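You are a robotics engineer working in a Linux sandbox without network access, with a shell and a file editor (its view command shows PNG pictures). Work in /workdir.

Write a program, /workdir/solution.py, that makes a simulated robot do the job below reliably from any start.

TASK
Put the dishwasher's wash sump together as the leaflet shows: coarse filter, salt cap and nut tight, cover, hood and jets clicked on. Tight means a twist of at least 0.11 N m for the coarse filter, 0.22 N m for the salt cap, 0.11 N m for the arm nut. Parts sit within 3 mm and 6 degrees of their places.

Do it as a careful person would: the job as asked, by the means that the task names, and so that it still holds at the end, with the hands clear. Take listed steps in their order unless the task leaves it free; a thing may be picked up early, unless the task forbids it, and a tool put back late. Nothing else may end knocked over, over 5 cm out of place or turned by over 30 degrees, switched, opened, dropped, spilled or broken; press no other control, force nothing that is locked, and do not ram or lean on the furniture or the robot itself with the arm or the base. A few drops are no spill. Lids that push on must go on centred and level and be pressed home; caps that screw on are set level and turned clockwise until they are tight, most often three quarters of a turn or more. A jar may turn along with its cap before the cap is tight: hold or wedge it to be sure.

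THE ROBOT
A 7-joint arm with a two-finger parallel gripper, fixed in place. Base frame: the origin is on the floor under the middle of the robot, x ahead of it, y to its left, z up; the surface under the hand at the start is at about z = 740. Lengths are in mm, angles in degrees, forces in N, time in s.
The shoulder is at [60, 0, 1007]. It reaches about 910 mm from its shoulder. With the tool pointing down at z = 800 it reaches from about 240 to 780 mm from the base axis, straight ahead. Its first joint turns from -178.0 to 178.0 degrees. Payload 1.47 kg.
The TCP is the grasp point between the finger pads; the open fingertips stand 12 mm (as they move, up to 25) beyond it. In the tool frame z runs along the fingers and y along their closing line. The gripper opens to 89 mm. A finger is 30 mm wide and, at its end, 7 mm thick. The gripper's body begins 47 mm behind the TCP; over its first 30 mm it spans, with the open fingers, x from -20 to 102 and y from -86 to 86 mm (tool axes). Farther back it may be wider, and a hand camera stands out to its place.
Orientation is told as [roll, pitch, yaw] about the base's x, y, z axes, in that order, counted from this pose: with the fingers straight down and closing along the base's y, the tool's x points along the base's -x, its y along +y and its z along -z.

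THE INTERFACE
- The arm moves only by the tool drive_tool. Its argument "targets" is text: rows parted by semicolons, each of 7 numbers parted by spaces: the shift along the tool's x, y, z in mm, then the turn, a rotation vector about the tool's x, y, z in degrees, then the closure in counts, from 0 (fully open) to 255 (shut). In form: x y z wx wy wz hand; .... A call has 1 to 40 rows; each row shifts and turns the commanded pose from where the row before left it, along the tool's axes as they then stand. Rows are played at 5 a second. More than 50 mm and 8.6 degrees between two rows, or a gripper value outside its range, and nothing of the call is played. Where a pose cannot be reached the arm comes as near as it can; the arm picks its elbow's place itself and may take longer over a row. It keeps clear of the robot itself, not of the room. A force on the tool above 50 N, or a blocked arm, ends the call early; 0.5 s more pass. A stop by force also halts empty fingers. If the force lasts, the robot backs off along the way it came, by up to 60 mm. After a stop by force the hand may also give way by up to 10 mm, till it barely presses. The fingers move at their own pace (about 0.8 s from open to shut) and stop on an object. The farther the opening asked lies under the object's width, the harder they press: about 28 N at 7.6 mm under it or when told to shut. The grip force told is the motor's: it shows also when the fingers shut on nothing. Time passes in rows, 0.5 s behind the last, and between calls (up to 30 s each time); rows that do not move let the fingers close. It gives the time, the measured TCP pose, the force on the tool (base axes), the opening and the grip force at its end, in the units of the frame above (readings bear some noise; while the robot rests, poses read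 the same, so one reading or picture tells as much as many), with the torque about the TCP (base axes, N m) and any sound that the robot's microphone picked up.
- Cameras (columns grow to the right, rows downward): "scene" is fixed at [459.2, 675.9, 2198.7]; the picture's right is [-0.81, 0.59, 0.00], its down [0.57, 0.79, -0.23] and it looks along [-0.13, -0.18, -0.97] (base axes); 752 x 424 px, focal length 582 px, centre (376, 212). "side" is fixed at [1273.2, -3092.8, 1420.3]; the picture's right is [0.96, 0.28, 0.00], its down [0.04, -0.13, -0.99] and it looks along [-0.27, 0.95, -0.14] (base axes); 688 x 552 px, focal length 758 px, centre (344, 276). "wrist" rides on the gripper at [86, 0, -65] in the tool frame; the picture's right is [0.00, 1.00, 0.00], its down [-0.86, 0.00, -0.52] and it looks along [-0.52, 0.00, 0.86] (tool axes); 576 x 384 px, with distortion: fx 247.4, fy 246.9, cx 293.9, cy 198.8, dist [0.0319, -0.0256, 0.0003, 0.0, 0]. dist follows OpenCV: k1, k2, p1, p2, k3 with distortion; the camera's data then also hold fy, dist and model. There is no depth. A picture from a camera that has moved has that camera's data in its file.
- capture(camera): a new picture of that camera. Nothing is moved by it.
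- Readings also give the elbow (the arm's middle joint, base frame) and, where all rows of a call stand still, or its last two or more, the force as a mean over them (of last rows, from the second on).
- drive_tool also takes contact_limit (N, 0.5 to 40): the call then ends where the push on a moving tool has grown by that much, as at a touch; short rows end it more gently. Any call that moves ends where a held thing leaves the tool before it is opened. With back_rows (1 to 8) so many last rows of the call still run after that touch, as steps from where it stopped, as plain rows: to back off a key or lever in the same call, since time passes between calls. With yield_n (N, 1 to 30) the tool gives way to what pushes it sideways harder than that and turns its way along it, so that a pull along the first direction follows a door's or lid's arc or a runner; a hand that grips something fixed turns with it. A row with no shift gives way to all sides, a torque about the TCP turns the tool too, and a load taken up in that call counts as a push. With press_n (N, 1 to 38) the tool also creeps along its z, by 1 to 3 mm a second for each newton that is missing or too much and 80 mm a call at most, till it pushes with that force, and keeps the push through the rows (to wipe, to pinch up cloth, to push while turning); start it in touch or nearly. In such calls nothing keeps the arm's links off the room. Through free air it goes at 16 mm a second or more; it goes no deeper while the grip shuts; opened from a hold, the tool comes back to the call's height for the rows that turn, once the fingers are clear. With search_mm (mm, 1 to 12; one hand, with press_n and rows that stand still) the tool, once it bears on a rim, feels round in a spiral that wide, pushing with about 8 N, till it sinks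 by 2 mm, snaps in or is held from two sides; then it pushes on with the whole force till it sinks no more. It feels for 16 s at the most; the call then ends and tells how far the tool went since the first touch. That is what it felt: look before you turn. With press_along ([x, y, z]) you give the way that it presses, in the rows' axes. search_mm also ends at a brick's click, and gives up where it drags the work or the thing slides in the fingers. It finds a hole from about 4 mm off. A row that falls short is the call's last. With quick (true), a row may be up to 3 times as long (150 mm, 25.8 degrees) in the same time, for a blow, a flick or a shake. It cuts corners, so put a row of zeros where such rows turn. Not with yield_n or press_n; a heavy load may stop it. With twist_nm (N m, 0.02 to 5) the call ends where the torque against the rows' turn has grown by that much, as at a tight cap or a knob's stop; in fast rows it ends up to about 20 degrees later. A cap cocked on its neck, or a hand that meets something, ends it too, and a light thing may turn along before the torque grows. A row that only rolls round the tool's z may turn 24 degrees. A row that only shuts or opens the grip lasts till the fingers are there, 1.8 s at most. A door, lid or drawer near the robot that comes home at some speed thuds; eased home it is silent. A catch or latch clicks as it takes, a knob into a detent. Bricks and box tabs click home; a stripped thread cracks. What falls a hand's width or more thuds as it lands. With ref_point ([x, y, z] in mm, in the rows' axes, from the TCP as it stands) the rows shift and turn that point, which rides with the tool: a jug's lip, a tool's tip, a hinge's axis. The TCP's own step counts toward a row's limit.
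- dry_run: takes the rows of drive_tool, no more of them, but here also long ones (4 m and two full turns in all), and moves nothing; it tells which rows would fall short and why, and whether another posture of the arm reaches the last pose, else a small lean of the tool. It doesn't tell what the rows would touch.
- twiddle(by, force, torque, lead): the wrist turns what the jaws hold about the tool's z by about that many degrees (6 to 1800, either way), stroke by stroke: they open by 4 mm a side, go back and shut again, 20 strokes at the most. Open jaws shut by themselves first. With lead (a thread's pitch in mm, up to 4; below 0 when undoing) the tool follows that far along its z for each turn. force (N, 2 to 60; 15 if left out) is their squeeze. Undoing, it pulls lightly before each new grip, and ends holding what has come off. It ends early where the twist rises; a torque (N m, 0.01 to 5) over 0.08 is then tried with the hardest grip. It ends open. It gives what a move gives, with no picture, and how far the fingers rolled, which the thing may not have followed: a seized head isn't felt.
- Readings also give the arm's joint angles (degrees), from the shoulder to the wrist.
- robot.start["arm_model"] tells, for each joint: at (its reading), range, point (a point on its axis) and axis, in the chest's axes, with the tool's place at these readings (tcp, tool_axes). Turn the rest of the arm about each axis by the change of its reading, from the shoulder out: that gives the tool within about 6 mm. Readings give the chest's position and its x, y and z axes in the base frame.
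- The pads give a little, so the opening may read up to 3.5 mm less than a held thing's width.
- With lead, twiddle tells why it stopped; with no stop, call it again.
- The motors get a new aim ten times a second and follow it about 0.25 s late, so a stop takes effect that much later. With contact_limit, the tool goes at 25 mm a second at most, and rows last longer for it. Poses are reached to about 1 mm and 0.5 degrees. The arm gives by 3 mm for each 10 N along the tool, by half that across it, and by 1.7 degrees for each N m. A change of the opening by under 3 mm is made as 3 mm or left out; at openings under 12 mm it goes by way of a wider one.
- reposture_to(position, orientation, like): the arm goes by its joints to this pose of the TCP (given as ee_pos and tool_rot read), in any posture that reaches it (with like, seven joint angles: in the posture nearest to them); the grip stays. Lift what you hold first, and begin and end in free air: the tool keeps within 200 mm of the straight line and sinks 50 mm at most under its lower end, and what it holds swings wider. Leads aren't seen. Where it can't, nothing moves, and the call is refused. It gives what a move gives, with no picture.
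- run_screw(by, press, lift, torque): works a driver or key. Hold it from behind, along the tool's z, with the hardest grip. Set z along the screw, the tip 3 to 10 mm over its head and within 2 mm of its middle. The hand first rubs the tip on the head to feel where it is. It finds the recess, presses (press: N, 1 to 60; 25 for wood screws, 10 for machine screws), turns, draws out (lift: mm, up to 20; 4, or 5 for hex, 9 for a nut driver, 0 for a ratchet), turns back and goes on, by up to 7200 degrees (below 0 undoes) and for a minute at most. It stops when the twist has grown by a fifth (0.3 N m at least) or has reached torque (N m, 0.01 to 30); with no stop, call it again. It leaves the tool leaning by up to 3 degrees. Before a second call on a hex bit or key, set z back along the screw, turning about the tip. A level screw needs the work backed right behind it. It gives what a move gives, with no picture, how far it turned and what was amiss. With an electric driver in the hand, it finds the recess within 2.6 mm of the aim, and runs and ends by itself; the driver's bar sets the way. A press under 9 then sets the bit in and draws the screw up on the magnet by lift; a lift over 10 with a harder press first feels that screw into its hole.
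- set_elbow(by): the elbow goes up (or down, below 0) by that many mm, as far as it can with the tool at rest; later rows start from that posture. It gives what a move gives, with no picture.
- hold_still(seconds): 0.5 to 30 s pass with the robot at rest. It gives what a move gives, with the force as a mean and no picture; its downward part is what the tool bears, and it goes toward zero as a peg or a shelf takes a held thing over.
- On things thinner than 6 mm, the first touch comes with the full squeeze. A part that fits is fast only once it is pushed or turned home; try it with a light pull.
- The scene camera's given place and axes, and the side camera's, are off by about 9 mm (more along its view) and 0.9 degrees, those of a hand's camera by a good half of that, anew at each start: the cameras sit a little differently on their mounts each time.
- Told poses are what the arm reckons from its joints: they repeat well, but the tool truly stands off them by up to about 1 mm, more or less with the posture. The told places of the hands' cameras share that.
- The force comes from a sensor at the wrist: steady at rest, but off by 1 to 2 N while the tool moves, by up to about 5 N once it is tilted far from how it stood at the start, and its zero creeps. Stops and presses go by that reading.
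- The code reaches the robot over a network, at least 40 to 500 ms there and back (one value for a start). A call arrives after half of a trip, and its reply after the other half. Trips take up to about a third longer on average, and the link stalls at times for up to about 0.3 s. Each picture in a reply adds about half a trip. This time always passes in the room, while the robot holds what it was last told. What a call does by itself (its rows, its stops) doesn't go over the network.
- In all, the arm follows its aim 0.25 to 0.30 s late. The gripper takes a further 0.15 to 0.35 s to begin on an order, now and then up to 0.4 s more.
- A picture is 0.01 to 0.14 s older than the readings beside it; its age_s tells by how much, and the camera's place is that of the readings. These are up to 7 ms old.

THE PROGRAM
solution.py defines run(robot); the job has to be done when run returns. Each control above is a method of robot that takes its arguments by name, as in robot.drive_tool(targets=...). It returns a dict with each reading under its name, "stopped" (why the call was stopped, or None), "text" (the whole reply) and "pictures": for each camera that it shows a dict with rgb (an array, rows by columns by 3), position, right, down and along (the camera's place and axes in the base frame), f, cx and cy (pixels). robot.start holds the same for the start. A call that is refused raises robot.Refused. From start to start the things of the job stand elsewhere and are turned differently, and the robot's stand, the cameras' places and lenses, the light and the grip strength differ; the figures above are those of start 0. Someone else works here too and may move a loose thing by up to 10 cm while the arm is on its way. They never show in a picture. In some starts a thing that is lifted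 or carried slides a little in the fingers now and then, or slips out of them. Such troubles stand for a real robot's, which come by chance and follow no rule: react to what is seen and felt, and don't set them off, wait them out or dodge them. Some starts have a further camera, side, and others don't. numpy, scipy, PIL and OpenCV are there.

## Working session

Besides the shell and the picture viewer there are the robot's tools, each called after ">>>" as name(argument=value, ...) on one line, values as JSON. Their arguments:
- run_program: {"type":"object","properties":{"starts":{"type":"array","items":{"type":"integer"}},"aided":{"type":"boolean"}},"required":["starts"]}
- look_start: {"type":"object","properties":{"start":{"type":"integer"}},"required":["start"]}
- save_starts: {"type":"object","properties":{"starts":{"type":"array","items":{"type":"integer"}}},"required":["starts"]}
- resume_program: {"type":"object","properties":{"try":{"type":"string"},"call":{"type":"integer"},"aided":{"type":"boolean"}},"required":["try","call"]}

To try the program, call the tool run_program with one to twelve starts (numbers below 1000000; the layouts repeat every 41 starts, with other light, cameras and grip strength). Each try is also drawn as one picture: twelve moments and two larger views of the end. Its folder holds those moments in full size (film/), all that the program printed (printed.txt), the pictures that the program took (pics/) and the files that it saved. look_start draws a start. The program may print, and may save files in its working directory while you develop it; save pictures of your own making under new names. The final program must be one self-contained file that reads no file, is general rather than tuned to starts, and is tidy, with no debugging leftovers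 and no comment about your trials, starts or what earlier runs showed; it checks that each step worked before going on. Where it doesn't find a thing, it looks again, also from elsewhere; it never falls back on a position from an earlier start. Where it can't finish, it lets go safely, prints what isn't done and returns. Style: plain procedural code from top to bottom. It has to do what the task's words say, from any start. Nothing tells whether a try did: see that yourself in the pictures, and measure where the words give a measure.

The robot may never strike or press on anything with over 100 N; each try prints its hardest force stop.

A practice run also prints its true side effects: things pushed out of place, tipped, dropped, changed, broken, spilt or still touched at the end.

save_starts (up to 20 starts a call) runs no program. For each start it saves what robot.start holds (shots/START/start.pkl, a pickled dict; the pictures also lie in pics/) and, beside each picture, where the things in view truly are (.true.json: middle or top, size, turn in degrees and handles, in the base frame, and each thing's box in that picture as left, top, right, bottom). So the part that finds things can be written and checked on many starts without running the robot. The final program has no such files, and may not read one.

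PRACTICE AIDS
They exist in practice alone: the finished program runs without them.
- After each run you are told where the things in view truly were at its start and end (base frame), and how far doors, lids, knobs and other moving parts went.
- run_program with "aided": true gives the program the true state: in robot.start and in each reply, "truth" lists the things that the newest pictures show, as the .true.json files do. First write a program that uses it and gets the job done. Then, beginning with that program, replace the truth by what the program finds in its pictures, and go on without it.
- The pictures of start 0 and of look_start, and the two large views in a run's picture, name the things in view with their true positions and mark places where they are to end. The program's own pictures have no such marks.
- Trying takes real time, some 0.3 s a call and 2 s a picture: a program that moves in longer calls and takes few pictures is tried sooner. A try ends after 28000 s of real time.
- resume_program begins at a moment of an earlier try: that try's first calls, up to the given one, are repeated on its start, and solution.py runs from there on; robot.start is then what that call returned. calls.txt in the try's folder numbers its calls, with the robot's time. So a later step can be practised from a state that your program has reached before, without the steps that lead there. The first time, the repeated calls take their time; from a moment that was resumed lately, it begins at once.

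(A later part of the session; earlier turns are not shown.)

```bash
cd /workdir; cat src/g_zhunt.py src/z_run.py src/dev.py src/zz_dev.py; cat final.py mk.sh e40.py e33.py
```

```text
# ---------------------------------------------------------------- finding a part that was moved or dropped

def covered(view, things):
    """The pixels that these things take up in a view."""
    mask = np.zeros(view.clear.shape, np.uint8)
    for thing in things:
        if thing.kind in SEALS:
            ring = thing.foot + circle(size_of(thing.kind)[0] - 2, 2, 24)[0] @ thing.axes.T
            cv2.polylines(mask, [np.round(project(view, ring)).astype(np.int32)], True, 1, 4)
        else:
            cv2.fillConvexPoly(mask, cv2.convexHull(np.round(project(view, points_of(thing))).astype(np.int32)), 1)
    return cv2.dilate(mask, np.ones((5, 5), np.uint8))


def edge_strength(view):
    return np.sqrt((view.gx ** 2 + view.gy ** 2).mean(2))


def evidence(kind, view, before):
    """For each pixel, whether it shows the part: an edge that is new, near its colour, and on no other part."""
    table = on_sump(*np.mgrid[-200:201:40, -360:361:40].reshape(2, -1))
    table = table[in_picture(view, table)]
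    warp = cv2.findHomography(project(before, table), project(view, table))[0]
    old = np.where(before.clear > 0, edge_strength(before) * (1 - covered(before, W.first_stock)), 9)
    old = cv2.warpPerspective(cv2.dilate(old, np.ones((3, 3), np.uint8)), warp, old.shape[::-1], borderValue=9)
    strength = edge_strength(view)
    found = np.clip(2 * (strength - 1.5 * old - np.median(strength)), 0, 1) * view.clear
    found *= 0.2 + cv2.dilate(likeness(kind, view.tints[..., :3], 1.5), np.ones((5, 5), np.uint8))
    found *= 1 - 0.85 * covered(view, W.loose + W.fitted)
    return cv2.GaussianBlur(np.dstack([found, view.clear]), (0, 0), 2 + 0.5 * size_of(kind)[0])


def likely_places(kind, views, count):
    """Where the part's middle may be, by all the views together."""
    radius, height = size_of(kind)
    span = np.hypot(radius, height / 2)
    places = on_sump(*np.mgrid[-212:290:4, -420:346:4, min(radius, height / 2):125:6].reshape(3, -1))
    gap = cKDTree(obstacles()).query(places, distance_upper_bound=span + 3)[0]
    places = places[((places[:, 2] < W.sump[2] + span) | (gap < span + 3)) & (gap > min(radius, height / 2) - 4)]
    padded = np.concatenate([places, places[:-len(places) % 1000]]).reshape(-1, 1000, 3)
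    total = sum(sample(evidence(kind, view, before), project(view, padded)) * in_picture(view, padded)[..., None]
                for view, before in zip(views, W.first_views)).reshape(-1, 2)[:len(places)]
    scores, found = total[:, 0] / (total[:, 1] + 0.7), []
    for _ in range(count):
        found.append(places[scores.argmax()])
        note("  likely", in_sump(found[-1]).round(), round(scores.max(), 3), miss(make_thing(kind, found[-1] - height / 2 * UP)))
        scores[np.linalg.norm(places[:, :2] - found[-1][:2], axis=1) < span + 10] = 0
    return found


def in_picture(view, points):
    size = np.array(view.rgb.shape[1::-1])
    return (abs(project(view, points) - size / 2) < size / 2).all(-1)


def look_round(place, count=3):
    """Close views of a place from different sides."""
    points, poses = obstacles(), []
    points = points[np.linalg.norm(points[:, :2] - place[:2], axis=1) < 400]
    tree = cKDTree(points)
    for heading in bearing(place) + np.arange(-150, 151, 30.0):
        for lean in (-10, 5, 20, 35):
            for distance in (185, 215, 250):
                position, axes = pose_to_see(place, distance, heading, lean), tool_axes(heading, lean)
                if (position[2] - hand_depth(axes, 40) > W.sump[2] + CARRY_HEIGHT
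                        and pose_margin(points, position, axes, [FULL_OPENING]) > 12):
                    sight = axes @ [0.518, 0, -0.856]
                    hidden = tree.query(place + np.arange(24, 130, 4.0)[:, None] * sight)[0].min() < 7
                    poses.append((sight, 0.002 * distance + hidden, (position, heading, lean)))
                    break
    chosen = []
    for _ in range(min(count, len(poses))):
        chosen.append(max(poses, key=lambda pose: min([np.linalg.norm(pose[0] - other[0]) for other in chosen],
                                                      default=-pose[0][2]) - pose[1]))
    views = []
    for _, _, pose in sorted(chosen, key=lambda entry: entry[2][1]):
        try:
            travel(*pose, FULL_OPENING)
        except NoWay:
            continue
        views.append(add_tints(look(), W.table))
    return views


def softened(view, width):
    return SimpleNamespace(**{**vars(view), "edges": cv2.GaussianBlur(view.edges, (0, 0), width)})


def all_attitudes(kind):
    """Turns that point a round part's axis in all directions, about 12 degrees apart."""
    return [turned(swing) @ turned(tilt, [0, 1, 0]) for tilt in np.arange(0, 91 if kind in ONE_WAY_UP else 181, 11.25)
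            for swing in np.linspace(0, 360, 1 + int(30 * np.sin(np.radians(tilt))), endpoint=False)]


def settle(thing, views):
    """Fit all of a thing's pose, and make it exact where it evidently stands on the table."""
    refine(thing, views, np.eye(3), np.eye(3) if thing.kind == "spray arm" else thing.axes.T[:2], (5, 4, 3, 2, 1.5))
    if thing.kind in REVERSIBLE and tilt_of(thing) > 90:
        thing = flipped(thing)
    low = points_of(thing)[:, 2].min() - W.sump[2]
    if low < 3.5:
        if np.hypot(*thing.axes[:2, 2]) * max(size_of(thing.kind)[0], 14) < 3.3:
            thing = pointed(thing, np.sign(thing.axes[2, 2]) * UP)
        thing.foot = thing.foot + (W.sump[2] - points_of(thing)[:, 2].min()) * UP
    refine(thing, views, np.eye(3)[:2], [UP] if thing.kind == "spray arm" or 1 < tilt_of(thing) < 179 else [])
    thing.score *= colour_score(thing, views)[0] ** 0.1
    return thing


def match_any_way(kind, place, views):
    """The pose of a round part near a place, whichever way it lies."""
    step = 1.8 + 0.09 * size_of(kind)[0]
    soft = [softened(view, 0.8 * step) for view in views]
    shifts = grid_of(*((way, 4 * step, step) for way in np.eye(3)))
    upright, rough = make_thing(kind, place - size_of(kind)[1] / 2 * UP), []
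    for attitude in all_attitudes(kind):
        thing = swung(upright, attitude)
        above = points_of(thing)[:, 2].min() + shifts[:, 2] > W.sump[2] - 1 - step
        if above.any():
            rough.append(best_match([thing], soft, shifts[above]))
    rough = sorted(rough, key=lambda thing: -thing.score)[:14]
    soft = [softened(view, 1.2) for view in views]
    fits = [settle(best_match([thing], soft, shifts / 4), views) for thing in rough]
    best = max(fits, key=lambda thing: thing.score, default=None)
    if best and kind not in ONE_WAY_UP:
        other = settle(best_match([flipped(best)], soft, shifts / 3), views)
        note("  flip %.2f %.2f" % (best.score, other.score))
        best = max(best, other, key=lambda thing: thing.score)
    return best


def inspect(kind, place):
    """Look at a place from close by; returns the part as it lies there, or None."""
    views = look_round(place)
    thing = match_any_way(kind, place, views) if views else None
    if thing: note("inspect", kind, in_sump(middle(thing)).round(), "tilt %.0f score %.2f" % (tilt_of(thing), thing.score), miss(thing))
    return thing if thing and thing.score > 0.36 and not mistaken(thing) else None


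def hunt_arm(views):
    """The spray arm, on the table or across other things."""
    places = on_sump(*np.mgrid[-200:241:40, -340:341:40].reshape(2, -1))
    for arm in candidates("spray arm", (0, 15, 30, 45, 60), places, views, 10)[:2]:
        close = views_of(arm.foot, views, 60) + look_round(middle(arm))
        pitches = [swung(arm, turned(pitch, arm.axes[:, 1])) for pitch in np.arange(-30, 31, 2.0)]
        arm = best_match(pitches, [softened(view, 1.5) for view in close], grid_of(*((way, 8, 2) for way in np.eye(3))))
        arm = turn_arm(settle(arm, close), close, [0])
        note("inspect arm", in_sump(middle(arm)).round(), "tilt %.0f score %.2f" % (tilt_of(arm), arm.score), miss(arm))
        if arm.score > 0.28:
            return arm
    return None


def hunt(kind, views, first):
    """Look closely at three places where a part seems to be, from that one of the likeliest on; returns it, or None."""
    if kind == "spray arm":
        return hunt_arm(views)
    found = []
    for place in likely_places(kind, views, first + 3)[first:]:
        thing = inspect(kind, place)
        if thing:
            failures = sum(np.linalg.norm(tried[:2] - thing.foot[:2]) < 40 for tried, _ in W.blocked)
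            thing.score *= 0.6 ** max(0, failures - 1)
            found.append(thing)
            if thing.score > 0.4:
                break
    return max(found, key=lambda thing: thing.score, default=None)


def still_there(thing, views):
    near, least = views_of(middle(thing), views), 0.15 if thing.kind == "impeller" else 0.25
    return not near or best_match([thing], near, level_shifts(2, 1)).score > least


def missing_kinds():
    missing = list(PROFILES) + 2 * ["spray jet"]
    for thing in W.loose + W.fitted:
        missing.remove(thing.kind)
    return missing


def look_again(needed):
    """Check that the loose parts lie where they did, and find those that do not; the needed kind must turn up."""
    views = survey()
    if W.rails:
        follow_rails(views)
    W.loose = [thing for thing in W.loose if still_there(thing, views)]
    note("missing", missing_kinds(), W.tumbled)
    moved = [kind for kind in missing_kinds() if kind not in W.tumbled]
    W.loose += find_parts(views, moved)
    W.tumbled.update(moved)
    for first, shift in ((0, -35), (3, 30)):
        for kind in missing_kinds():
            if not first or kind == needed:
                W.loose += filter(None, [hunt(kind, views, first)])
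        if not any(thing.kind == needed for thing in W.loose):
            W.loose += find_parts(survey(shift), [needed], 0.3)
        if any(thing.kind == needed for thing in W.loose):
            return
    raise NotFound("the %s was not found" % needed)


# ---------------------------------------------------------------- the job

def get_clear():
    """After a mishap: take up the pose that the arm truly has, and rise off the work."""
    W.position, W.axes = measured_pose()
    drive(6 * [(W.position, W.axes)])
    if W.position[2] < W.sump[2] + 170:
        lower(W.position[2] + 30, 15, 5)


def recover(kind):
    """Get the hand free and learn where the parts are."""
    get_clear()
    if W.held:
        set_aside(firm=False)
    else:
        withdraw()
        look_again(kind)


def carry_out(fit, kind, *details):
    """Do one step of the leaflet, with further tries after mishaps."""
    W.tag = kind
    for attempt in range(TRIES):
        try:
            if attempt:
                recover(kind)
            W.fitted.append(fit(kind, *details))
            return
        except (Mishap, W.robot.Refused) as mishap:
            note("LOST", mishap)
            if isinstance(mishap, NotFound) or attempt == TRIES - 1:
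                raise
            print("Trying again: %s." % mishap)


def finish():
    """Put down what is still in the hand, and leave the hand clear of the work."""
    for attempt in range(3):
        try:
            if attempt:
                get_clear()
            if W.held and attempt == 2:
                lower(W.sump[2] + depth_under_tcp(W.axes), 3, 4)
                let_go(40)
            elif W.held:
                set_aside(firm=False)
            withdraw()
            return
        except (Mishap, W.robot.Refused):
            continue


def run(robot):
    vars(W).update(robot=robot, reading=robot.start, closure=0, mount=np.zeros(6), sump=None, held=None, heard="",
                   loose=[], fitted=[], tumbled=set(), blocked=[], rails=None, leaflet=LEAFLET_UNSEEN)
    W.position, W.axes = measured_pose()
    try:
        measure_sump(find_sump())
        take_stock()
        for step in STEPS:
            carry_out(*step)
        print("The sump is put together.")
    except (Mishap, robot.Refused) as failure:
        print("Stopped: %s. Not fitted: %s." % (failure, ", ".join(step[1] for step in STEPS[len(W.fitted):])))
    if W.sump is not None:
        finish()

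import pickle
LOG = []
np.set_printoptions(suppress=True, legacy='1.25')
NOTES=[]
def say(*a,end='\n'): NOTES.append(' '.join(map(str,a))+end)
def note(*a):
    say('[%.0f]' % W.reading['clock'], *a)
    if a[0] in ('FAILED',): print(NOTES[-1][:110].strip())
def miss(thing):
    T=[t for t in getattr(W,'truth',None) or [] if t['name'].replace('pump imp','imp')==thing.kind]
    if not T: return ''
    t=min(T,key=lambda t:np.linalg.norm(t['centre']-middle(thing)))
    c=middle(thing)+(3*UP if thing.kind=='spray arm' else 0)
    return 'TRUE%s t%s'%((np.array(t['centre'])-c).round(1),t['tilt'])+(' y%.0f'%wrap(t['yaw']+180-W.sump[3]) if thing.kind=='spray arm' else '')
def look():
    r = W.robot.capture(camera="wrist")
    v = make_view(r["pictures"]["wrist"])
    W.truth = r.get('truth')
    p=dict(r["pictures"]["wrist"]); p['rgb']=cv2.imencode('.png',p['rgb'])[1]
    import sys, copy
    LOG.append(dict(picture=p, reading={k:W.reading[k] for k in ('ee_pos','tool_rot','width','clock','joint angles')}, truth=r.get('truth'), tag=getattr(W,'tag','')+' '+sys._getframe(1).f_code.co_name,
        state=copy.deepcopy({k:[SimpleNamespace(kind=t.kind,foot=t.foot,axes=t.axes) for t in x] if k in ('loose','fitted') else x for k,x in vars(W).items() if k not in ('robot','reading','truth','first_views')})))
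    v.index = len(LOG)-1
    return v
def dump(**kw):
    open('notes.txt','w').write(''.join(NOTES))
    pickle.dump(dict(log=LOG, mount=W.mount, sump=getattr(W,'sump',None), **kw), open('log.pkl','wb'))
def begin(robot):
    W.robot, W.reading, W.closure, W.mount, W.tag = robot, robot.start, 0, np.zeros(6), ''
    W.position, W.axes = measured_pose()
    LOG.clear(); NOTES.clear()


true_run = run
def run(robot):
    LOG.clear(); NOTES.clear(); W.tag = ''
    try:
        true_run(robot)
        note("END", len(W.fitted)); look()
    except Exception:
        import traceback
        say(traceback.format_exc()); print("CRASH", traceback.format_exc()[-200:])
    finally:
        dump()
import glob,re
text=''.join(open(f).read() for f in sorted(glob.glob('/workdir/src/[a-y]_*.py'))+['/workdir/src/z_run.py'])
lines=[l for l in text.split('\n') if not re.match(r'\s*((if .*: )?(note|say)\(|W\.tag = )',l)]
text='\n'.join(lines)
text=re.sub(r'\n+(# -{20,} .*)\n+',r'\n\n\n\1\n\n',text)
open('/workdir/solution.py','w').write(text)
cd /workdir && cat src/[a-y]_*.py src/dev.py src/z_run.py src/zz_dev.py $1 > solution.py && python -m pyflakes solution.py 2>/dev/null | grep -v "redefinition\|unused"; python -c "import solution"
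STEPS = STEPS[10:]

true_go = go
def go(poses):
    lateral = np.linalg.norm((poses[-1][0] - W.position)[:2]) > 30
    if W.held and getattr(W, 'drop', None) is not None and (lateral or (W.drop < 0.3 and poses[-1][0][2] > W.position[2] + 30)):
        k = len(poses) - 1 if not lateral else int(max(0, W.drop - 0.3) / 0.7 * max(0, len(poses) - 2)); W.drop = None
        poses = poses[:k + 3] + 2 * poses[:k + 3][-1:]
        rows = []
        for i, (position, axes) in enumerate(poses):
            shift = W.axes.T @ (position - W.position); turn = Rotation.from_matrix(W.axes.T @ axes).as_rotvec(degrees=True)
            rows.append(" ".join("%.3f" % x for x in [*shift, *turn]) + " %d" % (counts(W.grip_width + 12) if i >= k else 255))
            W.position, W.axes = position, axes
        W.reading = W.robot.drive_tool(targets="; ".join(rows))
        W.position, W.axes = measured_pose()
        note("DROPPED", W.held.kind, in_sump(W.position).round())
        held, W.held = W.held, None
        set_opening(W.grip_width + 14); W.held = held
        set_opening(0)
    return true_go(poses)
true_carry = carry_out
def carry_out(fit, kind, *details):
    W.drop = RNG().uniform(0, 1) if RNG().uniform() < SHARE else None
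    dropped, t0 = W.drop is not None, W.reading['clock']
    try:
        true_carry(fit, kind, *details)
        if dropped: note("RECOVERED", kind, round(W.reading['clock'] - t0)); print("OK", kind, round(W.reading['clock'] - t0))
    except (Mishap, W.robot.Refused):
        note("FAILED", kind)
        if W.held: raise
        withdraw()
        if kind in missing_kinds(): W.fitted.append(make_thing(kind, on_sump(-400, 0, -300)))
        if kind in ("spray arm",): raise
def RNG():
    if not hasattr(W, 'rng') or W.rng_for is not W.robot.start["joint angles"]:
        W.rng_for = W.robot.start["joint angles"]; W.rng = np.random.default_rng(int(abs(sum(W.rng_for)) * 10) + SALT)
    return W.rng
true_note = note
def note(*a):
    if a[0] == "LOST": say('[%.0f]' % W.reading['clock'], *a)
    else: true_note(*a)
TRIES = 7
SALT, SHARE, STEPS = 2, 0.6, STEPS[6:]
```

```bash
cd /workdir; cat src/h_handle.py
```

```text
# ---------------------------------------------------------------- choosing a grasp

def is_upright(thing):
    return tilt_of(thing) < (55 if thing.kind in SEALS else 7)


def on_rails(thing):
    if thing.kind not in RINGS or not W.rails:
        return False
    return np.linalg.norm(rail_points(W.rails, (-11, 0, 11)) - thing.foot, axis=1).min() < 15


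def grasp_position(thing, axes):
    """Where the TCP has to be to grip an upright part with the tool at these axes."""
    width, tips, _ = GRIPS[thing.kind]
    point, slant = thing.foot, axes[2, 0]
    inset = min(8.0, 40 * abs(slant))
    if thing.kind in SEALS:
        normal, inset = thing.axes[:, 2], 6.0
        point = point + (size_of(thing.kind)[0] - 2) * unit(axes[:, 1] - (axes[:, 1] @ normal) * normal) + axes[:, 1]
    height = max(point[2] + tips - 2.5 * on_rails(thing), W.sump[2] + 0.5) + (15 - inset) * abs(slant)
    return np.array([*point[:2], height]) + np.sign(slant) * inset * axes[:, 0] - tip_length(width) * axes[:, 2]


def make_grasp(cost, thing, heading, lean, position, width, play, ready=False):
    """A way to grip a part across that width, with that much play; a ready one lets the part be fitted."""
    return SimpleNamespace(cost=cost, thing=thing, heading=heading, lean=lean, position=position,
                           width=width, gap=width + play, ready=ready)


def in_tool(thing, position, axes):
    return make_thing(thing.kind, (thing.foot - position) @ axes, axes.T @ thing.axes)


def upright_lean(held):
    """The lean at which a held part is upright."""
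    middle_lean = np.mean(LEAN_RANGE)
    return middle_lean + wrap(np.degrees(np.arctan2(held.axes[0, 2], -held.axes[2, 2])) - middle_lean)


def tilt_at(held, lean):
    return np.degrees(np.arccos(np.clip(tool_axes(0, lean)[2] @ held.axes[:, 2], -1, 1)))


def righting_angle(kind):
    """A part that is let go at a smaller tilt falls back on its foot."""
    return min(32.0, 0.75 * np.degrees(np.arctan2(2 * PROFILES[kind][1][0], size_of(kind)[1])))


def standing_leans(held, tilt_before):
    """Leans at which to put a held part down, as (cost, lean): upright or else on its side, with little to fall."""
    on_side, choices = NO_HEADWAY if tilt_before < 125 else 12, []
    for lean in set(np.clip(upright_lean(held) + np.arange(-224, 225, 7.0), *LEAN_RANGE)):
        axes, tilt = tool_axes(0, lean), tilt_at(held, lean)
        fall = max(0.0, hand_depth(axes, GRIPS[held.kind][0]) - part_depth(held, axes))
        cost = tilt / 4 if tilt < righting_angle(held.kind) else on_side + abs(tilt - 90) / 3
        choices.append((cost + fall + abs(lean) / 100, lean))
    return sorted(choices)


def upright_grasps(thing, easy):
    """Ways to grip a part that stands upright."""
    headings, leans, play = bearing(thing.foot) + np.arange(-150, 151, 10.0), (0, 10, -10, 20, -20, 30, 38, 45), 11
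    swing, weight = wrap(heading_and_lean(W.axes)[0] - bearing(W.position)), 1 / 120
    if thing.kind == "spray arm":
        headings = azimuth(thing.axes[:, 0]) + np.array([0, 180])
    if thing.kind in SEALS:
        leans, play, swing, weight = (SEAL_LEAN, -SEAL_LEAN, 20, -20, 50), 8.5, SEALS[thing.kind], 1 / 25
    grasps = []
    for lean, heading in product(leans[:1] if easy else leans, headings):
        cost = weight * abs(wrap(heading - bearing(thing.foot)) - swing) + abs(lean - leans[0]) / 20
        if lean != leans[0]:
            cost += 20 if thing.kind in SEALS else 6
        grasps.append(make_grasp(cost, thing, heading, lean, grasp_position(thing, tool_axes(heading, lean)),
                                 GRIPS[thing.kind][0], play, ready=lean == leans[0] and tilt_of(thing) < 2))
    return grasps


def righting_grasps(thing):
    """Ways to grip a part that has tipped over, such that a change of the lean stands it up or helps to."""
    width, _, height = GRIPS[thing.kind]
    if thing.kind == "impeller":
        width = 2 * size_of(thing.kind)[0]
    headings = azimuth(thing.axes[:, 0 if thing.kind == "spray arm" else 2]) + np.array([0, 180])
    turns, weight = (0, -12, 12), 0.3
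    if not (25 < tilt_of(thing) < 155 or thing.kind == "spray arm"):
        turns, weight = np.arange(-75, 91, 15), 0.2 * np.sin(np.radians(tilt_of(thing)))
    own, point, grasps = points_of(thing), thing.foot + height * thing.axes[:, 2], []
    for lean, heading, side, depth in product(np.linspace(*LEAN_RANGE, 15), headings, (-11, -6, 0, 6, 11), (3, 6, 10)):
        axes, offset = tool_axes(heading, lean), np.array([side, 0, tip_length(width) - depth])
        position = point - axes @ offset
        if (position[2] - hand_depth(axes, width) > W.sump[2] + 1
                and all(clearance(own, position + rise * UP, axes, [width + play]) > 0
                        for rise, play in ((0, 5), (0, 13), (10, 13), (20, 13)))):
            cost = standing_leans(in_tool(thing, position, axes), tilt_of(thing))[0][0]
            cost += abs(side) / 6 + (10 - depth) / 3
            grasps += [make_grasp(cost + weight * abs(turn), thing, heading + turn, lean,
                                  point - tool_axes(heading + turn, lean) @ offset, width, 15) for turn in turns]
    return grasps


def other_grasps(thing):
    """Ways to grip a part across any of its widths, only to take it to where there is more room."""
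    own, grasps = points_of(thing), []
    for heading, lean in product(bearing(thing.foot) + np.arange(-150, 151, 15.0), (0, -20, 20, 40, 55)):
        axes = tool_axes(heading, lean)
        x, y, z = (own @ axes).T
        for depth, side in product((9, 14, 20, 26, 32), (0, -9, 9)):
            between = z < z.min() + depth
            width, centre = np.ptp(y[between]), (y[between].min() + y[between].max()) / 2
            touched = between & (abs(y - centre) > width / 2 - 1.5)
            position = axes @ [x[touched].mean() + side, centre, z.min() + depth - tip_length(width)]
            if (width < min(70, np.ptp(y[z < z.min() + depth - 3]) + 2)
                    and position[2] - hand_depth(axes, width) > W.sump[2] + 1):
                cost = NO_HEADWAY + abs(lean) / 20 + abs(side) / 6 + width / 4 + 0.3 * abs(np.ptp(z) - depth)
                grasps.append(make_grasp(cost, thing, heading, lean, position, width, 10))
    return grasps


def plan_grasp(thing, extra=(), easy=False):
    """The best way to grip a part, or None where there is no room.

    An easy grasp is straight from above, or stands a tipped part up."""
    points = np.concatenate([obstacles(but=thing), *extra])
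    points = points[np.linalg.norm(points[:, :2] - thing.foot[:2], axis=1) < 400]
    grasps = [] if easy or (thing.kind in SEALS and is_upright(thing)) else other_grasps(thing)
    if is_upright(thing):
        grasps += upright_grasps(thing, easy)
    elif thing.kind not in SEALS:
        grasps += righting_grasps(thing) + (righting_grasps(flipped(thing)) if thing.kind in REVERSIBLE else [])
    best_value, best = -np.inf, None
    for grasp in sorted(grasps, key=lambda grasp: grasp.cost):
        if 13 - grasp.cost < best_value or (easy and grasp.cost > NO_HEADWAY):
            break
        room = pose_margin(points, grasp.position, tool_axes(grasp.heading, grasp.lean), (grasp.width, grasp.gap))
        failures = sum(np.linalg.norm(grasp.position - place) < 15 and abs(wrap(grasp.heading - way)) < 35
                       for place, way in W.blocked)
        value = min(room, 9) + 2 * min(room, 2) - grasp.cost - 8 * failures
        if room > (-2.6 if on_rails(thing) else 0.5) and value > best_value:
            best_value, best = value, grasp
    return best


# ---------------------------------------------------------------- picking up and setting down

def locate(thing):
    """Look at an upright part from where the hand is, and set its place right; False if it is not there."""
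    view = add_tints(look(), W.table)
    shifts = level_shifts(18, 0.75)
    thing.foot = thing.foot + shifts[edge_score(thing, [view], shifts).argmax()]
    if thing.kind == "spray arm":
        turn_arm(thing, [view], np.arange(-9, 9.1, 1.0))
    else:
        refine(thing, [view], np.eye(3)[:2])
    note("sight", thing.kind, round(thing.score, 2), miss(thing))
    return thing.score > 0.3


def lower(height, limit=3.0, step=1.5):
    """Go gently till the TCP is at that height or something is touched; True at a touch."""
    position, axes = W.position, W.axes
    stopped = move([*position[:2], height], step=step, contact_limit=limit)
    if stopped:
        W.position, W.axes = np.array([*position[:2], W.position[2]]), axes
    return bool(stopped)


def pick_up(loose):
    """Grip a loose part where it lies, and lift it off; True if it can be fitted from that grip."""
    if abs(W.reading["joint angles"][2]) > 35:
        withdraw()
    grasp = plan_grasp(loose)
    if grasp is None:
        W.loose = [other for other in W.loose if other is not loose]
        raise Mishap("there is no room to grip the " + loose.kind)
    thing, heading, lean, position = grasp.thing, grasp.heading, grasp.lean, grasp.position
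    kind, upright = thing.kind, is_upright(thing)
    depth = hand_depth(tool_axes(heading, lean), grasp.width)
    touch = points_of(thing)[:, 2].max() + depth
    note("pick", kind, in_sump(thing.foot).round(), "tilt %.0f" % tilt_of(thing), "heading", round(wrap(heading - W.sump[3])), "lean", round(lean), "cost %.0f width %.0f" % (grasp.cost, grasp.width))
    hover = max(position[2] + 25, touch + 10, W.sump[2] + CARRY_HEIGHT + 3 + depth)
    W.blocked.append((position, heading))
    travel([*position[:2], hover], heading, lean, grasp.gap)
    if upright:
        offset = position - thing.foot
        if not locate(thing):
            W.loose = [other for other in W.loose if other is not loose]
            raise Mishap("the %s is not where it was" % kind)
        if kind == "spray arm":
            heading += wrap(2 * (azimuth(thing.axes[:, 0]) - heading)) / 2
        position = thing.foot + offset
    move([*position[:2], hover], heading, lean)
    correct_pose(0.9)
    W.loose = [other for other in W.loose if other is not loose]
    if not lower(touch + 4, 4, 5):
        lower(position[2], 4, 2.5)
    if W.position[2] > position[2] + (4.2 if kind in RINGS or not upright else 3.2):
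        raise Mishap("the fingers met something at the " + kind)
    W.grip_width = set_opening(0)
    least, most = (grasp.width, grasp.width) if grasp.ready else (4, grasp.gap - 5)
    if not least - 2.5 < W.grip_width < most + 2.5:
        note("width", W.grip_width)
        set_opening(max(grasp.gap, W.grip_width + 6))
        raise Mishap("the fingers missed the " + kind)
    W.held, W.picked_tilt = squared_up(in_tool(thing, measured_pose()[0], W.axes)), tilt_of(thing)
    if lower(W.position[2] + 8, 12, 4):
        let_go(20)
        raise Mishap("the %s does not come free" % kind)
    W.blocked.pop()
    return grasp.ready


def squared_up(held):
    """A gripped part as the pads leave it: centred between them and square to them."""
    axis = held.axes[:, 2]
    endwise = abs(axis[1]) > 0.75
    if held.kind != "spray arm":
        held = pointed(held, axis * ([0, 1, 0] if endwise else [1, 0, 1]))
    if not endwise:
        held.foot[1] = 2 - size_of(held.kind)[0] if held.kind in SEALS else 0
    return held


def check_grip():
    """Look at the held part, and note where it has slid to in the fingers; returns the view."""
    view = add_tints(look(), W.table)
    expected = carried(view.tcp, view.tool)
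    x, y, z = view.tool.T
    if expected.kind in SEALS:
        pitches = [swung(expected, turned(pitch, y)) for pitch in (0, -8, 8)]
        seen = best_match(pitches, [view], grid_of((x, 10, 0.75), (z, 10, 0.75)))
        moved = refine(seen, [view], [x, z], np.eye(3)[:2]).score > 0.4
    else:
        shifts = grid_of((x, 7, 0.5), (z, 7, 0.5))
        scores = edge_score(expected, [view], shifts) - 0.035 * np.linalg.norm(shifts, axis=1)
        seen = make_thing(expected.kind, expected.foot + shifts[scores.argmax()], expected.axes)
        seen.score = edge_score(seen, [view])[0]
        moved = seen.score > edge_score(expected, [view])[0] + 0.15
    note("in hand", "%.2f -> %.2f" % (edge_score(expected, [view])[0], seen.score), moved, ((seen.foot - expected.foot) @ view.tool).round(1), "tilt %.0f" % tilt_of(seen), W.reading["width"], miss(expected), miss(seen))
    if moved:
        W.held = in_tool(seen, view.tcp, view.tool)
    return view


def let_go(rise, gap=None):
    """Open the fingers a little and draw them up off the part."""
    thing, W.held = carried(), None
    set_opening(gap or W.grip_width + 8)
    go(path_from(W.position, *heading_and_lean(W.axes), W.position + rise * UP, *heading_and_lean(W.axes), 12))
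    return thing


def tcp_for(foot, axes):
    """Where the TCP has to be for the held part's foot to be there."""
    return foot - axes @ W.held.foot


def free_spot(lean, extra):
    """A pose that puts the held part on the table where it is easy to take again, or None."""
    kind, heading, tilt = W.held.kind, heading_and_lean(W.axes)[0], tilt_at(W.held, lean)
    stands = tilt < righting_angle(kind)
    points = np.concatenate([obstacles(), *extra])
    tree = cKDTree(points[:, :2])
    spots = on_sump(*np.mgrid[-160:200:15, -330:300:15].reshape(2, -1))
    room = tree.query(spots[:, :2])[0] - size_of(kind)[0]
    value = np.minimum(room, 50) - np.linalg.norm(spots - W.position, axis=1) / 25
    if tilt > 5:
        u, v, _ = in_sump(spots).T
        value += np.minimum(np.minimum(u + 213, 346 - v), 130) / 2
    for place, _ in W.blocked:
        value -= 40 * (np.linalg.norm(spots[:, :2] - place[:2], axis=1) < 50)
    value[(reach(spots.T) < 280) | (reach(spots.T) > 660) | (room < 12)] = -np.inf
    trials = 0
    for spot in spots[np.argsort(-value)[:min(80, np.isfinite(value).sum())]]:
        for new_heading in sorted(bearing(spot) + np.arange(-150, 151, 15.0), key=lambda h: abs(wrap(h - heading))):
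            axes = tool_axes(new_heading, lean)
            position = spot - (axes @ middle(W.held)) * [1, 1, 0] + depth_under_tcp(axes) * UP
            lying = carried(position, axes)
            outside = points_of(lying)
            if (pose_margin(points, position, axes, [W.grip_width + 11]) > 8
                    and tree.query(outside[:, :2])[0].min() > 10 and in_sump(outside)[:, 0].min() > -205):
                trials += not stands
                left = make_thing(kind, spot, turned(new_heading)) if stands else lying
                if trials > 40 or plan_grasp(left, extra, easy=True):
                    return position, new_heading
                if stands:
                    break
    return None


def set_aside(extra=(), firm=True):
    """Put the held part on a free spot of the table, as nearly upright as the grip allows; returns it as it lies."""
    kind = W.held.kind
    for _, lean in standing_leans(W.held, W.picked_tilt)[:8]:
        spot = free_spot(lean, extra)
        if spot:
            break
    else:
        raise Mishap("there is no free spot for the " + kind)
    position, heading = spot
    sure = firm and W.picked_tilt < 7 and tilt_at(W.held, lean) < 5 and kind not in SEALS
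    note("set aside", kind, in_sump(position).round(), "heading", round(wrap(heading - W.sump[3])), "lean %.0f of %.0f" % (lean, upright_lean(W.held)))
    W.blocked.append((position, heading))
    travel(position + CARRY_HEIGHT * UP, heading, lean)
    if not lower(position[2] + 12, 3, 5):
        lower(position[2] - 6)
    thing = let_go(size_of(kind)[1] + 10, W.grip_width + 11)
    if sure or kind == "spray arm":
        thing = make_thing(kind, [*thing.foot[:2], W.sump[2]], turned(azimuth(thing.axes[:, 0])))
    else:
        thing = inspect(kind, np.array([*middle(thing)[:2], W.sump[2] + size_of(kind)[1] / 2]))
    if thing is None:
        W.tumbled.add(kind)
        raise Mishap("the %s did not stay where it was put" % kind)
    W.blocked.pop()
    W.loose.append(thing)
    return thing


def take(thing):
    """Pick a part up, by way of the table till it is upright in a straight grip."""
    for _ in range(6):
        if pick_up(thing):
            return
        thing = set_aside()
    raise Mishap("the %s does not stand up" % thing.kind)


def fetch(kind):
    """Take a part of this kind into the hand; one that lies tipped over goes first, before it gets in the way."""
    if not any(thing.kind == kind for thing in W.loose):
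        look_again(kind)
    take(max((thing for thing in W.loose if thing.kind == kind), key=tilt_of))
```

```bash
cd /workdir; cat src/i_steps.py; cat ed.py off.py y2.py sheet37.py
```

```text
# ---------------------------------------------------------------- fitting the parts

def hover_over(foot, heading, rim):
    """Carry the held part to just over its place, clear of a rim at that height; returns the view from there."""
    lean = np.clip(upright_lean(W.held), SEAL_LEAN - 12, SEAL_LEAN + 12) if W.held.kind in SEALS else 0.0
    travel(tcp_for(np.array([*foot[:2], W.sump[2] + rim + 14]), tool_axes(heading, lean)), heading, lean)
    return check_grip()


def foot_height():
    return in_sump(carried().foot)[2]


def line_up(foot, entry):
    """Bring the held part to just over the height where it enters its place, and centre it there."""
    goal = tcp_for(np.array([*foot[:2], W.sump[2] + entry + 3]), W.axes)
    move([*goal[:2], W.position[2]])
    lower(goal[2], 3, 3)
    correct_pose(0.35)


def insert(foot, entry, depth):
    """Lower the held part till its foot is at that depth, feeling for the way in if it lands on a rim."""
    line_up(foot, entry)
    lower(W.position[2] - foot_height() + depth - 2.5)
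    note("inserted to", round(foot_height(), 1), "of", depth, force())
    if foot_height() > depth + 2:
        drive(3 * [(W.position, W.axes)], press_n=9, search_mm=3)
        note("SEARCH", W.reading["stopped"], W.reading["ee_pos"], force())
        W.position, W.axes = measured_pose()
        lower(W.position[2] - foot_height() + depth - 2.5)
        note("inserted to", round(foot_height(), 1), "of", depth, force())
    if foot_height() > depth + 2:
        raise Mishap("the %s does not go in" % W.held.kind)


def push(lowest, limit):
    """Press down step by step till something snaps; the TCP stays over that height and under that force."""
    start, base = W.position, force()[2]
    inward = -direction(bearing(start))
    for depth in np.arange(1.5, 27, 1.5):
        drive([(start - depth * UP + 0.2 * depth * inward, W.axes)] * 2)
        say("%.1f:%.0f" % (W.reading["ee_pos"][2] - lowest, force()[2]), end=" ")
        if "snap" in W.heard or force()[2] - base > limit or W.reading["ee_pos"][2] < lowest or W.reading["stopped"]:
            break
    move([*start[:2], W.reading["ee_pos"][2]], step=3)
    return "snap" in W.heard


def press_home(thing):
    """Click a part on with the shut fingertips."""
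    top = thing.foot[2] + size_of(thing.kind)[1] + tip_length(0)
    move([*thing.foot[:2], max(top + 14, W.position[2])])
    set_opening(0)
    lower(top - 2)
    snapped = push(top - 2, 33)
    move(W.position + 20 * UP)
    return snapped


def twist():
    return W.reading["torque"][2]


def screw(foot, first, last, pitch, torque):
    """Turn the held part clockwise in strokes between two headings till it takes that torque."""
    kind, total, snug = W.held.kind, 0.0, False
    lowest = foot[2] + GRIPS[kind][1] + tip_length(GRIPS[kind][0])
    height, base = W.position[2], twist()
    for _ in range(30):
        position = W.position
        if snug:
            for turn in np.arange(1.5, min(first - last, 60), 1.5):
                drive([(position, tool_axes(first - turn))] * 2)
                say("%.2f" % (twist() - base), end=" ")
                if twist() - base > torque:
                    print("The %s is tight: %.2f N m after %d degrees." % (kind, twist() - base, total + turn))
                    return
            snug = False
        else:
            far = height - lowest > pitch * (first - last + 250) / 360
            turns = np.linspace(0, first - last, int((first - last) / (20 if far else 8)) + 2)
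            snug = bool(drive([(position - (0.8 + pitch * (40 if far else turn) / 360) * UP, tool_axes(first - turn))
                               for turn in turns], twist_nm=0.6 * torque))
            turn = wrap(first - bearing(foot)) - wrap(heading_and_lean(W.axes)[0] - bearing(foot))
        total += turn
        say("|%d F%.0f,%.0f T%.2f" % (total, np.hypot(*force()[:2]), force()[2], twist() - base), end=" ")
        height = max(lowest, height - pitch * turn / 360)
        held, W.held = W.held, None
        set_opening(GRIPS[kind][0] + 8)
        heading = first - turn
        move([*foot[:2], height], heading, 0)
        back = np.linspace(heading, first, int(turn / 22) + 2)[1:]
        drive([(W.position, tool_axes(angle)) for angle in (*back, first)])
        base = twist()
        if abs(set_opening(0) - GRIPS[kind][0]) > 3:
            set_opening(GRIPS[kind][0] + 8)
            raise Mishap("the %s came off its thread" % kind)
        W.held = held
    raise Mishap("the %s does not get tight" % kind)


def shows_in_place(thing, views, shown_from):
    """Whether the part shows in its place, rather than higher or not at all."""
    seen = make_thing(thing.kind, thing.foot, thing.axes)
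    seen.shown = lambda points: points[:, 2] > shown_from
    shifts = grid_of((np.eye(3)[0], 0.7, 0.7), (np.eye(3)[1], 0.7, 0.7), (UP, 12, 0.5)) + 9 * UP
    scores = edge_score(seen, views, shifts)
    low = shifts[:, 2] < 2.6
    note("SITS", thing.kind, "score %.2f against %.2f" % (scores[low].max(), scores[~low].max()), miss(thing))
    return scores[low].max() > max(0.2, scores[~low].max())


def confirm(thing, shown_from=-1.0):
    """Make sure that a part sits in its place, if need be by looks from other sides."""
    views = [look()]
    if not (shows_in_place(thing, views, shown_from)
            or shows_in_place(thing, views + look_round(middle(thing)), shown_from)):
        W.tumbled.add(thing.kind)
        raise Mishap("the %s does not sit in its place" % thing.kind)


def seat(kind, boss, height):
    return make_thing(kind, on_sump(*BOSSES[boss][:2], height), turned(W.sump[3] + 90))


def back_off(thing, gap=None):
    """Let go of the fitted part and rise till it is in full view."""
    let_go(size_of(thing.kind)[1] - GRIPS[thing.kind][1] + 22, gap)


def drop_in(kind, boss, height, heading, rim, entry, shown_from):
    """Fit a part that only has to be lowered into its place."""
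    thing = seat(kind, boss, height)
    fetch(kind)
    if kind == "spray arm":
        heading = 90 if W.held.axes[0, 0] > 0 else -90
    hover_over(thing.foot, W.sump[3] + heading, rim)
    insert(thing.foot, entry, height)
    back_off(thing)
    if kind == "bearing ring":
        move(W.position + 15 * UP)
    confirm(thing, shown_from)
    return thing


def click_on(kind, boss, height, heading):
    """Fit a part that is pushed on till it snaps."""
    thing = seat(kind, boss, height)
    fetch(kind)
    hover_over(thing.foot, W.sump[3] + heading, 46)
    W.heard = ""
    insert(thing.foot, BOSSES[boss][2], height + 1.5)
    snapped = "snap" in W.heard or push(W.position[2] - 3.5, 27)
    back_off(thing)
    if not (snapped or press_home(thing)):
        raise Mishap("the %s does not click on" % kind)
    confirm(thing)
    return thing


def screw_on(kind, boss, height, first, last, rim, start, pitch, torque):
    """Fit a part that is set on its thread and turned tight."""
    thing = seat(kind, boss, height)
    fetch(kind)
    hover_over(thing.foot, W.sump[3] + first, rim)
    insert(thing.foot, rim, start)
    screw(thing.foot, W.sump[3] + first, W.sump[3] + last, pitch, torque)
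    back_off(thing)
    confirm(thing, 30 if kind == "coarse filter" else -1)
    return thing


def seal_lies(thing):
    """Look whether all of a seal that shows is down on its seat."""
    view = add_tints(look(), W.table)
    _, warmth, green = COLOURS[thing.kind]
    rubber = (view.tints[..., 2] / green > 0.45) & (view.tints[..., 1] * warmth > 0)
    radius = size_of(thing.kind)[0] - 2
    scale = view.focal[0] / np.linalg.norm(camera(view)[1] - thing.foot)
    around, seated = np.zeros((2, *rubber.shape), np.uint8)
    outside = np.concatenate([circle(radius + 14, z, 24)[0] for z in (-8, 28)])
    cv2.fillConvexPoly(around, cv2.convexHull(np.round(project(view, thing.foot + outside)).astype(np.int32)), 1)
    ring = np.round(project(view, thing.foot + circle(radius, 1.8, 48)[0])).astype(np.int32)
    cv2.polylines(seated, [ring], True, 1, int(9 * scale))
    down, astray = (rubber & (seated > 0)).sum() / scale ** 2, (rubber & (around > seated)).sum() / scale ** 2
    note("SEAL down %.0f astray %.0f" % (down, astray), miss(thing))
    return down > 250 and astray < 0.08 * down


def centre_seal(thing, boss):
    """Bring the held seal down over its boss, till the picture shows it centred with a finger on the rim."""
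    rim = BOSSES[boss][2]
    line_up(thing.foot, rim + 6)
    lower(W.position[2] - 14, 3)
    low = W.position[2] + 0.7
    for _ in range(6):
        move([*W.position[:2], low + 5], step=5)
        move([*W.position[:2], low], step=2.5)
        error = (find_rim(boss, check_grip()) - carried().foot) * [1, 1, 0]
        note("seal off by", error.round(2))
        if np.linalg.norm(error) < 0.35:
            return
        move([*W.position[:2], low + 3], step=3)
        move(W.position + 0.8 * error)


def comb(thing, boss):
    """Wipe a seal that hangs on the rim outward with a finger on either side, and push it down."""
    gap = 2 * PROFILES[thing.kind][0][0] + 2
    rim = W.sump[2] + BOSSES[boss][2] + tip_length(gap - 10)
    set_opening(gap - 10)
    correct_pose(0.4)
    lower(rim + 10, 3, 4)
    lower(rim - 2, 3)
    note("comb at", W.position[2] - rim)
    set_opening(gap)
    lower(thing.foot[2] + 3.6 + tip_length(gap), 6)
    note("comb", W.position[2] - thing.foot[2] - 3.6 - tip_length(gap))
    move([*thing.foot[:2], rim + 30], step=12)


def seal_is_on(thing, boss, helping):
    """Look from two sides whether a seal lies on its seat, helping it down if it does not."""
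    for heading in (-65, -120, -45) if boss == "salt" else (-125, 140):
        travel([*thing.foot[:2], W.sump[2] + BOSSES[boss][2] + 54], W.sump[3] + heading, 0, 60)
        if seal_lies(thing):
            return True
        if helping:
            comb(thing, boss)
            if seal_lies(thing):
                return True
    return False


def lay_seal(kind, boss, height):
    """Let a soft seal fall round its boss."""
    thing = seat(kind, boss, height)
    fallen = [other for other in W.loose if other.kind == kind and np.linalg.norm(other.foot[:2] - thing.foot[:2]) < 4]
    if fallen and seal_is_on(thing, boss, True):
        W.loose = [other for other in W.loose if other.kind != kind]
        return thing
    fetch(kind)
    hover_over(thing.foot, W.sump[3] + SEALS[kind], 46)
    centre_seal(thing, boss)
    let_go(25, 11)
    if not seal_is_on(thing, boss, True):
        raise Mishap("the %s does not lie on its seat" % kind)
    return thing


def measure_arm(arm, view):
    """See how far the spray arm has turned on its tower."""
    choices = [make_thing(arm.kind, arm.foot, turned(angle) @ arm.axes) for angle in np.arange(-30, 30.1, 0.5)]
    best = refine(max(choices, key=lambda choice: edge_score(choice, [view])[0]), [view], [], [UP])
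    arm.axes = best.axes
    note("arm yaw", round(azimuth(arm.axes[:, 0]) - W.sump[3], 1), round(best.score, 2), miss(arm))


def fit_arm(kind, *details):
    """Put the spray arm on, after moving the nut and the jets that it would keep the hand from."""
    blades = [points_of(seat(kind, "tower", 88))]
    for thing in [thing for thing in W.loose if thing.kind in ("arm nut", "spray jet")]:
        if not is_upright(thing) or plan_grasp(thing, blades, easy=True) is None:
            pick_up(thing)
            set_aside(blades)
    arm = drop_in(kind, *details)
    view = look()
    measure_arm(arm, view)
    if peg_evidence(arm, [view]) < 0:
        note("ARM REVERSED")
        arm.axes = arm.axes @ turned(180)
    return arm


def square_arm(arm, peg):
    """Swing the spray arm by the jet in the hand, till it lies along the sump as the leaflet shows."""
    askew = wrap(2 * (azimuth(carried().foot - arm.foot) - W.sump[3] - 90)) / 2
    turns = [turned(angle) for angle in (*np.linspace(0, -askew, int(abs(askew)) + 2), -askew)]
    drive([(arm.foot + turn @ (W.position - arm.foot), turn @ W.axes) for turn in turns], contact_limit=6)
    arm.axes = turned(azimuth(peg * (carried().foot - arm.foot)))
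    note("squared", round(askew, 1), round(azimuth(arm.axes[:, 0]) - W.sump[3], 1), force())


def jet_on(arm, peg):
    return make_thing("spray jet", arm.foot + peg * arm.axes[:, 0] + 16 * UP)


def click_jet(kind, peg):
    """Push a jet on to a peg of the spray arm; one that has not snapped is tried with a light pull."""
    arm = next(thing for thing in W.fitted if thing.kind == "spray arm")
    fetch(kind)
    for _ in range(3):
        measure_arm(arm, hover_over(jet_on(arm, peg).foot, azimuth(-peg * arm.axes[:, 0]), 125))
        W.heard = ""
        insert(jet_on(arm, peg).foot, 112, 105)
        if "snap" in W.heard or push(W.position[2] - 12, 20) or lower(W.position[2] + 20, 5):
            square_arm(arm, peg)
            back_off(jet_on(arm, peg))
            return jet_on(arm, peg)
        note("JET AGAIN")
    raise Mishap("a jet does not click on")


STEPS = [
    (drop_in, "fine filter", "bowl", 12, 115, 46, 24, 28),
    (drop_in, "filter plate", "bowl", 39, 115, 58, 44, 4),
    (screw_on, "coarse filter", "bowl", 22, 120, -120, 58, 26.7, 4.8, 0.18),
    (drop_in, "check valve", "valve", 12, -110, 44, 32, 19),
    (drop_in, "impeller", "pump", 12, -120, 44, 34, 21),
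    (lay_seal, "pump seal", "pump", 22),
    (click_on, "valve hood", "valve", 21, -110),
    (click_on, "pump cover", "pump", 26, -125),
    (lay_seal, "salt seal", "salt", 26),
    (screw_on, "salt cap", "salt", 30, -45, -128, 46, 36.8, 3.2, 0.33),
    (drop_in, "bearing ring", "tower", 84, 0, 118, 106, -1),
    (fit_arm, "spray arm", "tower", 88, 90, 118, 106, -1),
    (screw_on, "arm nut", "tower", 107, 130, -130, 118, 113.9, 1.2, 0.18),
    (click_jet, "spray jet", PEGS[0]),
    (click_jet, "spray jet", PEGS[1]),
    (click_jet, "spray jet", PEGS[2]),
]
def edit(p,*pairs):
    p='/workdir/src/'+p; s=open(p).read()
    for a,b in pairs:
        if isinstance(a,tuple):
            i=s.index(a[0]); j=s.index(a[1],i) if a[1] else len(s); s=s[:i]+b+s[j:]
        else:
            assert a in s,(p,a); s=s.replace(a,b)
    open(p,'w').write(s)
import glob,pickle,json,sys,time
exec(''.join(open(f).read() for f in sorted(glob.glob('/workdir/src/[a-y]_*.py'))))
exec(open('/workdir/src/dev.py').read())
from mont import mont
def load(d):
    D=pickle.load(open(d+'/log.pkl','rb')); W.mount=D['mount'];W.sump=D['sump']
    return [SimpleNamespace(e=e,tag=e['tag'],state=e.get('state'),truth=e['truth'],clock=e['reading']['clock'],index=i) for i,e in enumerate(D['log'])]
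def full(x):
    e=x.e; W.reading=e['reading']; p=dict(e['picture']); p['rgb']=cv2.imdecode(p['rgb'],1); v=make_view(p)
    v.tag,v.state,v.truth,v.clock,v.index=x.tag,x.state,x.truth,x.clock,x.index
    return add_tints(v,x.state.get('table') if 'look_down' not in x.tag else None)
def restore(x):
    import copy
    for k,y in copy.deepcopy(x.state).items():
        if k not in ('mount','sump'): setattr(W,k,y)
    W.reading=x.e['reading']; W.truth=x.truth
def back(v,px,z):
    axes,place=camera(v); K=np.array([[v.focal[0],0,v.centre[0]],[0,v.focal[1],v.centre[1]],[0,0,1]])
    n=cv2.undistortPoints(np.array([[px]],float),K,v.dist)[0,0]; d=np.r_[n,1]@axes
    return place+d*(W.sump[2]+z-place[2])/d[2]
def overlay(v,things,centre=None,k=3.2,half=50,dots=True):
    c=project(v,middle(things[0]) if centre is None else centre); x0,y0=int(c[0])-half,int(c[1])-half
    I=cv2.warpAffine(v.rgb[...,::-1],np.array([[k,0,-k*x0],[0,k,-k*y0]],float),(int(2*half*k),)*2,flags=cv2.INTER_CUBIC); I=(255*(I/255)**0.7).astype(np.uint8)
    for t in things if dots else []:
        for q in project(v,outline(t,v)[0]): cv2.circle(I,tuple(np.round((q-[x0,y0])*k*16).astype(int)),12,(0,0,255) if 'pump seal' not in t.kind else (255,255,0),-1,cv2.LINE_AA,4)
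    return I
exec(open('off.py').read())
L=load('runs/038_start53'); restore(L[25])
A=np.array([[0,1,0],[-0.856,0,-0.518],[-0.518,0,0.856]])
def pic(i,run='037_start53',width=88.7):
    p=json.load(open('runs/%s/pics/%s_wrist.json'%(run,i))); p['rgb']=cv2.imread('runs/%s/pics/%s_wrist.png'%(run,i))[...,::-1].copy()
    C=np.array([p['right'],p['down'],p['along']]); u,_,vt=np.linalg.svd(C.T@A); R=u@vt
    W.reading=dict(ee_pos=np.array(p['position'])-R@[86,0,-65],tool_rot=Rotation.from_matrix(R@np.diag([-1.,1,-1])).as_euler('xyz',degrees=True),width=width,clock=0)
    return add_tints(make_view(p))
def show(): 
    for t in W.loose: print('  ',t.kind,in_sump(t.foot).round(1),round(t.score,2))
if __name__=='__main__':
  W.loose=[];W.fitted=[]
  V=[pic(i) for i in '049 052 054 057 059 063 065'.split()]
  W.first_views=V; W.leaflet=find_leaflet(V); print(W.leaflet)
  W.loose=find_parts(V,list(PROFILES)+2*['spray jet']); show(); W.rest=find_rest(); print(in_sump(W.rest[[1,-2]]))
  V=[pic(i) for i in '284 286 288 290 292 295 298'.split()]
  for t in W.loose: print(t.kind, still_there(t,V), best_match([t], views_of(middle(t),V), level_shifts(2, 1)).score)
import sys, cv2, numpy as np
run=sys.argv[1]; out=sys.argv[2]; cols=int(sys.argv[3]); scale=float(sys.argv[4]); ids=sys.argv[5:]
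ims=[]
for i in ids:
    im=cv2.imread('runs/%s/pics/%s_wrist.png'%(run,i))
    im=cv2.resize(im,None,fx=scale,fy=scale,interpolation=cv2.INTER_AREA if scale<1 else cv2.INTER_CUBIC)
    cv2.putText(im,i,(4,16),0,0.55,(0,255,255),2)
    ims.append(im)
while len(ims)%cols: ims.append(ims[0]*0)
cv2.imwrite(out,np.vstack([np.hstack(ims[k:k+cols]) for k in range(0,len(ims),cols)]))
```

```bash
cd /workdir; ls runs | tail -15; ls runs/041_start35 runs/041_start35/pics | head -80; cat runs/041_start35/printed.txt
```

```text
040_start12
040_start14
040_start17
040_start18
040_start27
041_start30
041_start31
041_start32
041_start33
041_start34
041_start35
041_start36
041_start37
041_start38
041_start39
runs/041_start35:
calls.txt
film
film.png
pics
printed.txt
solution.py

runs/041_start35/pics:
000_scene.json
000_scene.png
000_side.json
000_side.png
000_wrist.json
000_wrist.png
003_wrist.json
003_wrist.png
008_wrist.json
008_wrist.png
010_wrist.json
010_wrist.png
014_wrist.json
014_wrist.png
018_wrist.json
018_wrist.png
022_wrist.json
022_wrist.png
024_wrist.json
024_wrist.png
027_wrist.json
027_wrist.png
029_wrist.json
029_wrist.png
034_wrist.json
034_wrist.png
036_wrist.json
036_wrist.png
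041_wrist.json
041_wrist.png
044_wrist.json
044_wrist.png
050_wrist.json
050_wrist.png
052_wrist.json
052_wrist.png
055_wrist.json
055_wrist.png
057_wrist.json
057_wrist.png
059_wrist.json
059_wrist.png
062_wrist.json
062_wrist.png
065_wrist.json
065_wrist.png
068_wrist.json
068_wrist.png
079_wrist.json
079_wrist.png
087_wrist.json
087_wrist.png
090_wrist.json
090_wrist.png
100_wrist.json
100_wrist.png
107_wrist.json
107_wrist.png
112_wrist.json
112_wrist.png
123_wrist.json
123_wrist.png
145_wrist.json
145_wrist.png
147_wrist.json
147_wrist.png
159_wrist.json
159_wrist.png
166_wrist.json
166_wrist.png
173_wrist.json
The coarse filter is tight: 0.19 N m after 351 degrees.
Stopped: the salt cap was not found. Not fitted: salt cap, bearing ring, spray arm, arm nut, spray jet, spray jet, spray jet.
```

>>> look_start(start=35)

```text
clock: 0.0
ee_pos: [350.7, 223.2, 1113.5]
tool_rot: [0.1, 0.1, -0.1]
wrist_force: [0.0, 0.0, 0.0]
torque: [0.0, 0.0, 0.0]
width: 88.8
gripper_force: 0.1
joint angles: [50.0, -21.3, -9.8, 113.7, -3.4, 87.4, -138.9]
elbow: [30.0, -50.0, 1298.8]
chest position: [-0.1, -0.1, 1006.9]
chest axes: [[1.0, 0.0, 0.0], [0.0, 1.0, 0.0], [0.0, 0.0, 1.0]]
pictures: runs/042_start35/pics/000_scene.png, runs/042_start35/pics/000_wrist.png, runs/042_start35/pics/000_side.png
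```

View /workdir/runs/042_start35/pics/000_scene.png

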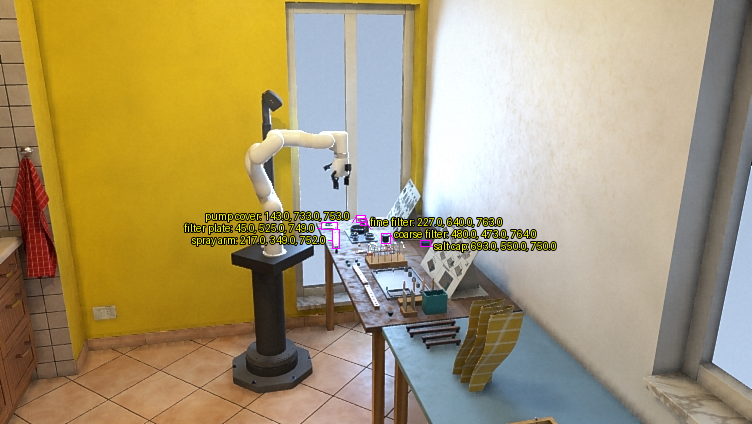

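```bash
cd /workdir; python sheet37.py 041_start35 m.png 2 1.3 000 003 052 055 057 050; cat runs/041_start35/pics/000_scene.json; ls shots | tr '\n' ' '
```

```text
{"position": [2046.3, -2240.5, 1890.8], "right": [0.8521, 0.5234, 0.0], "down": [0.1548, -0.252, -0.9553], "along": [-0.4999, 0.814, -0.2958], "f": 582.5, "cx": 376.0, "cy": 212.0, "age_s": 0.073}0 1 10 11 12 13 14 15 16 17 18 19 2 20 21 22 23 24 25 26 27 28 29 3 4 5 6 7 8 9 
```

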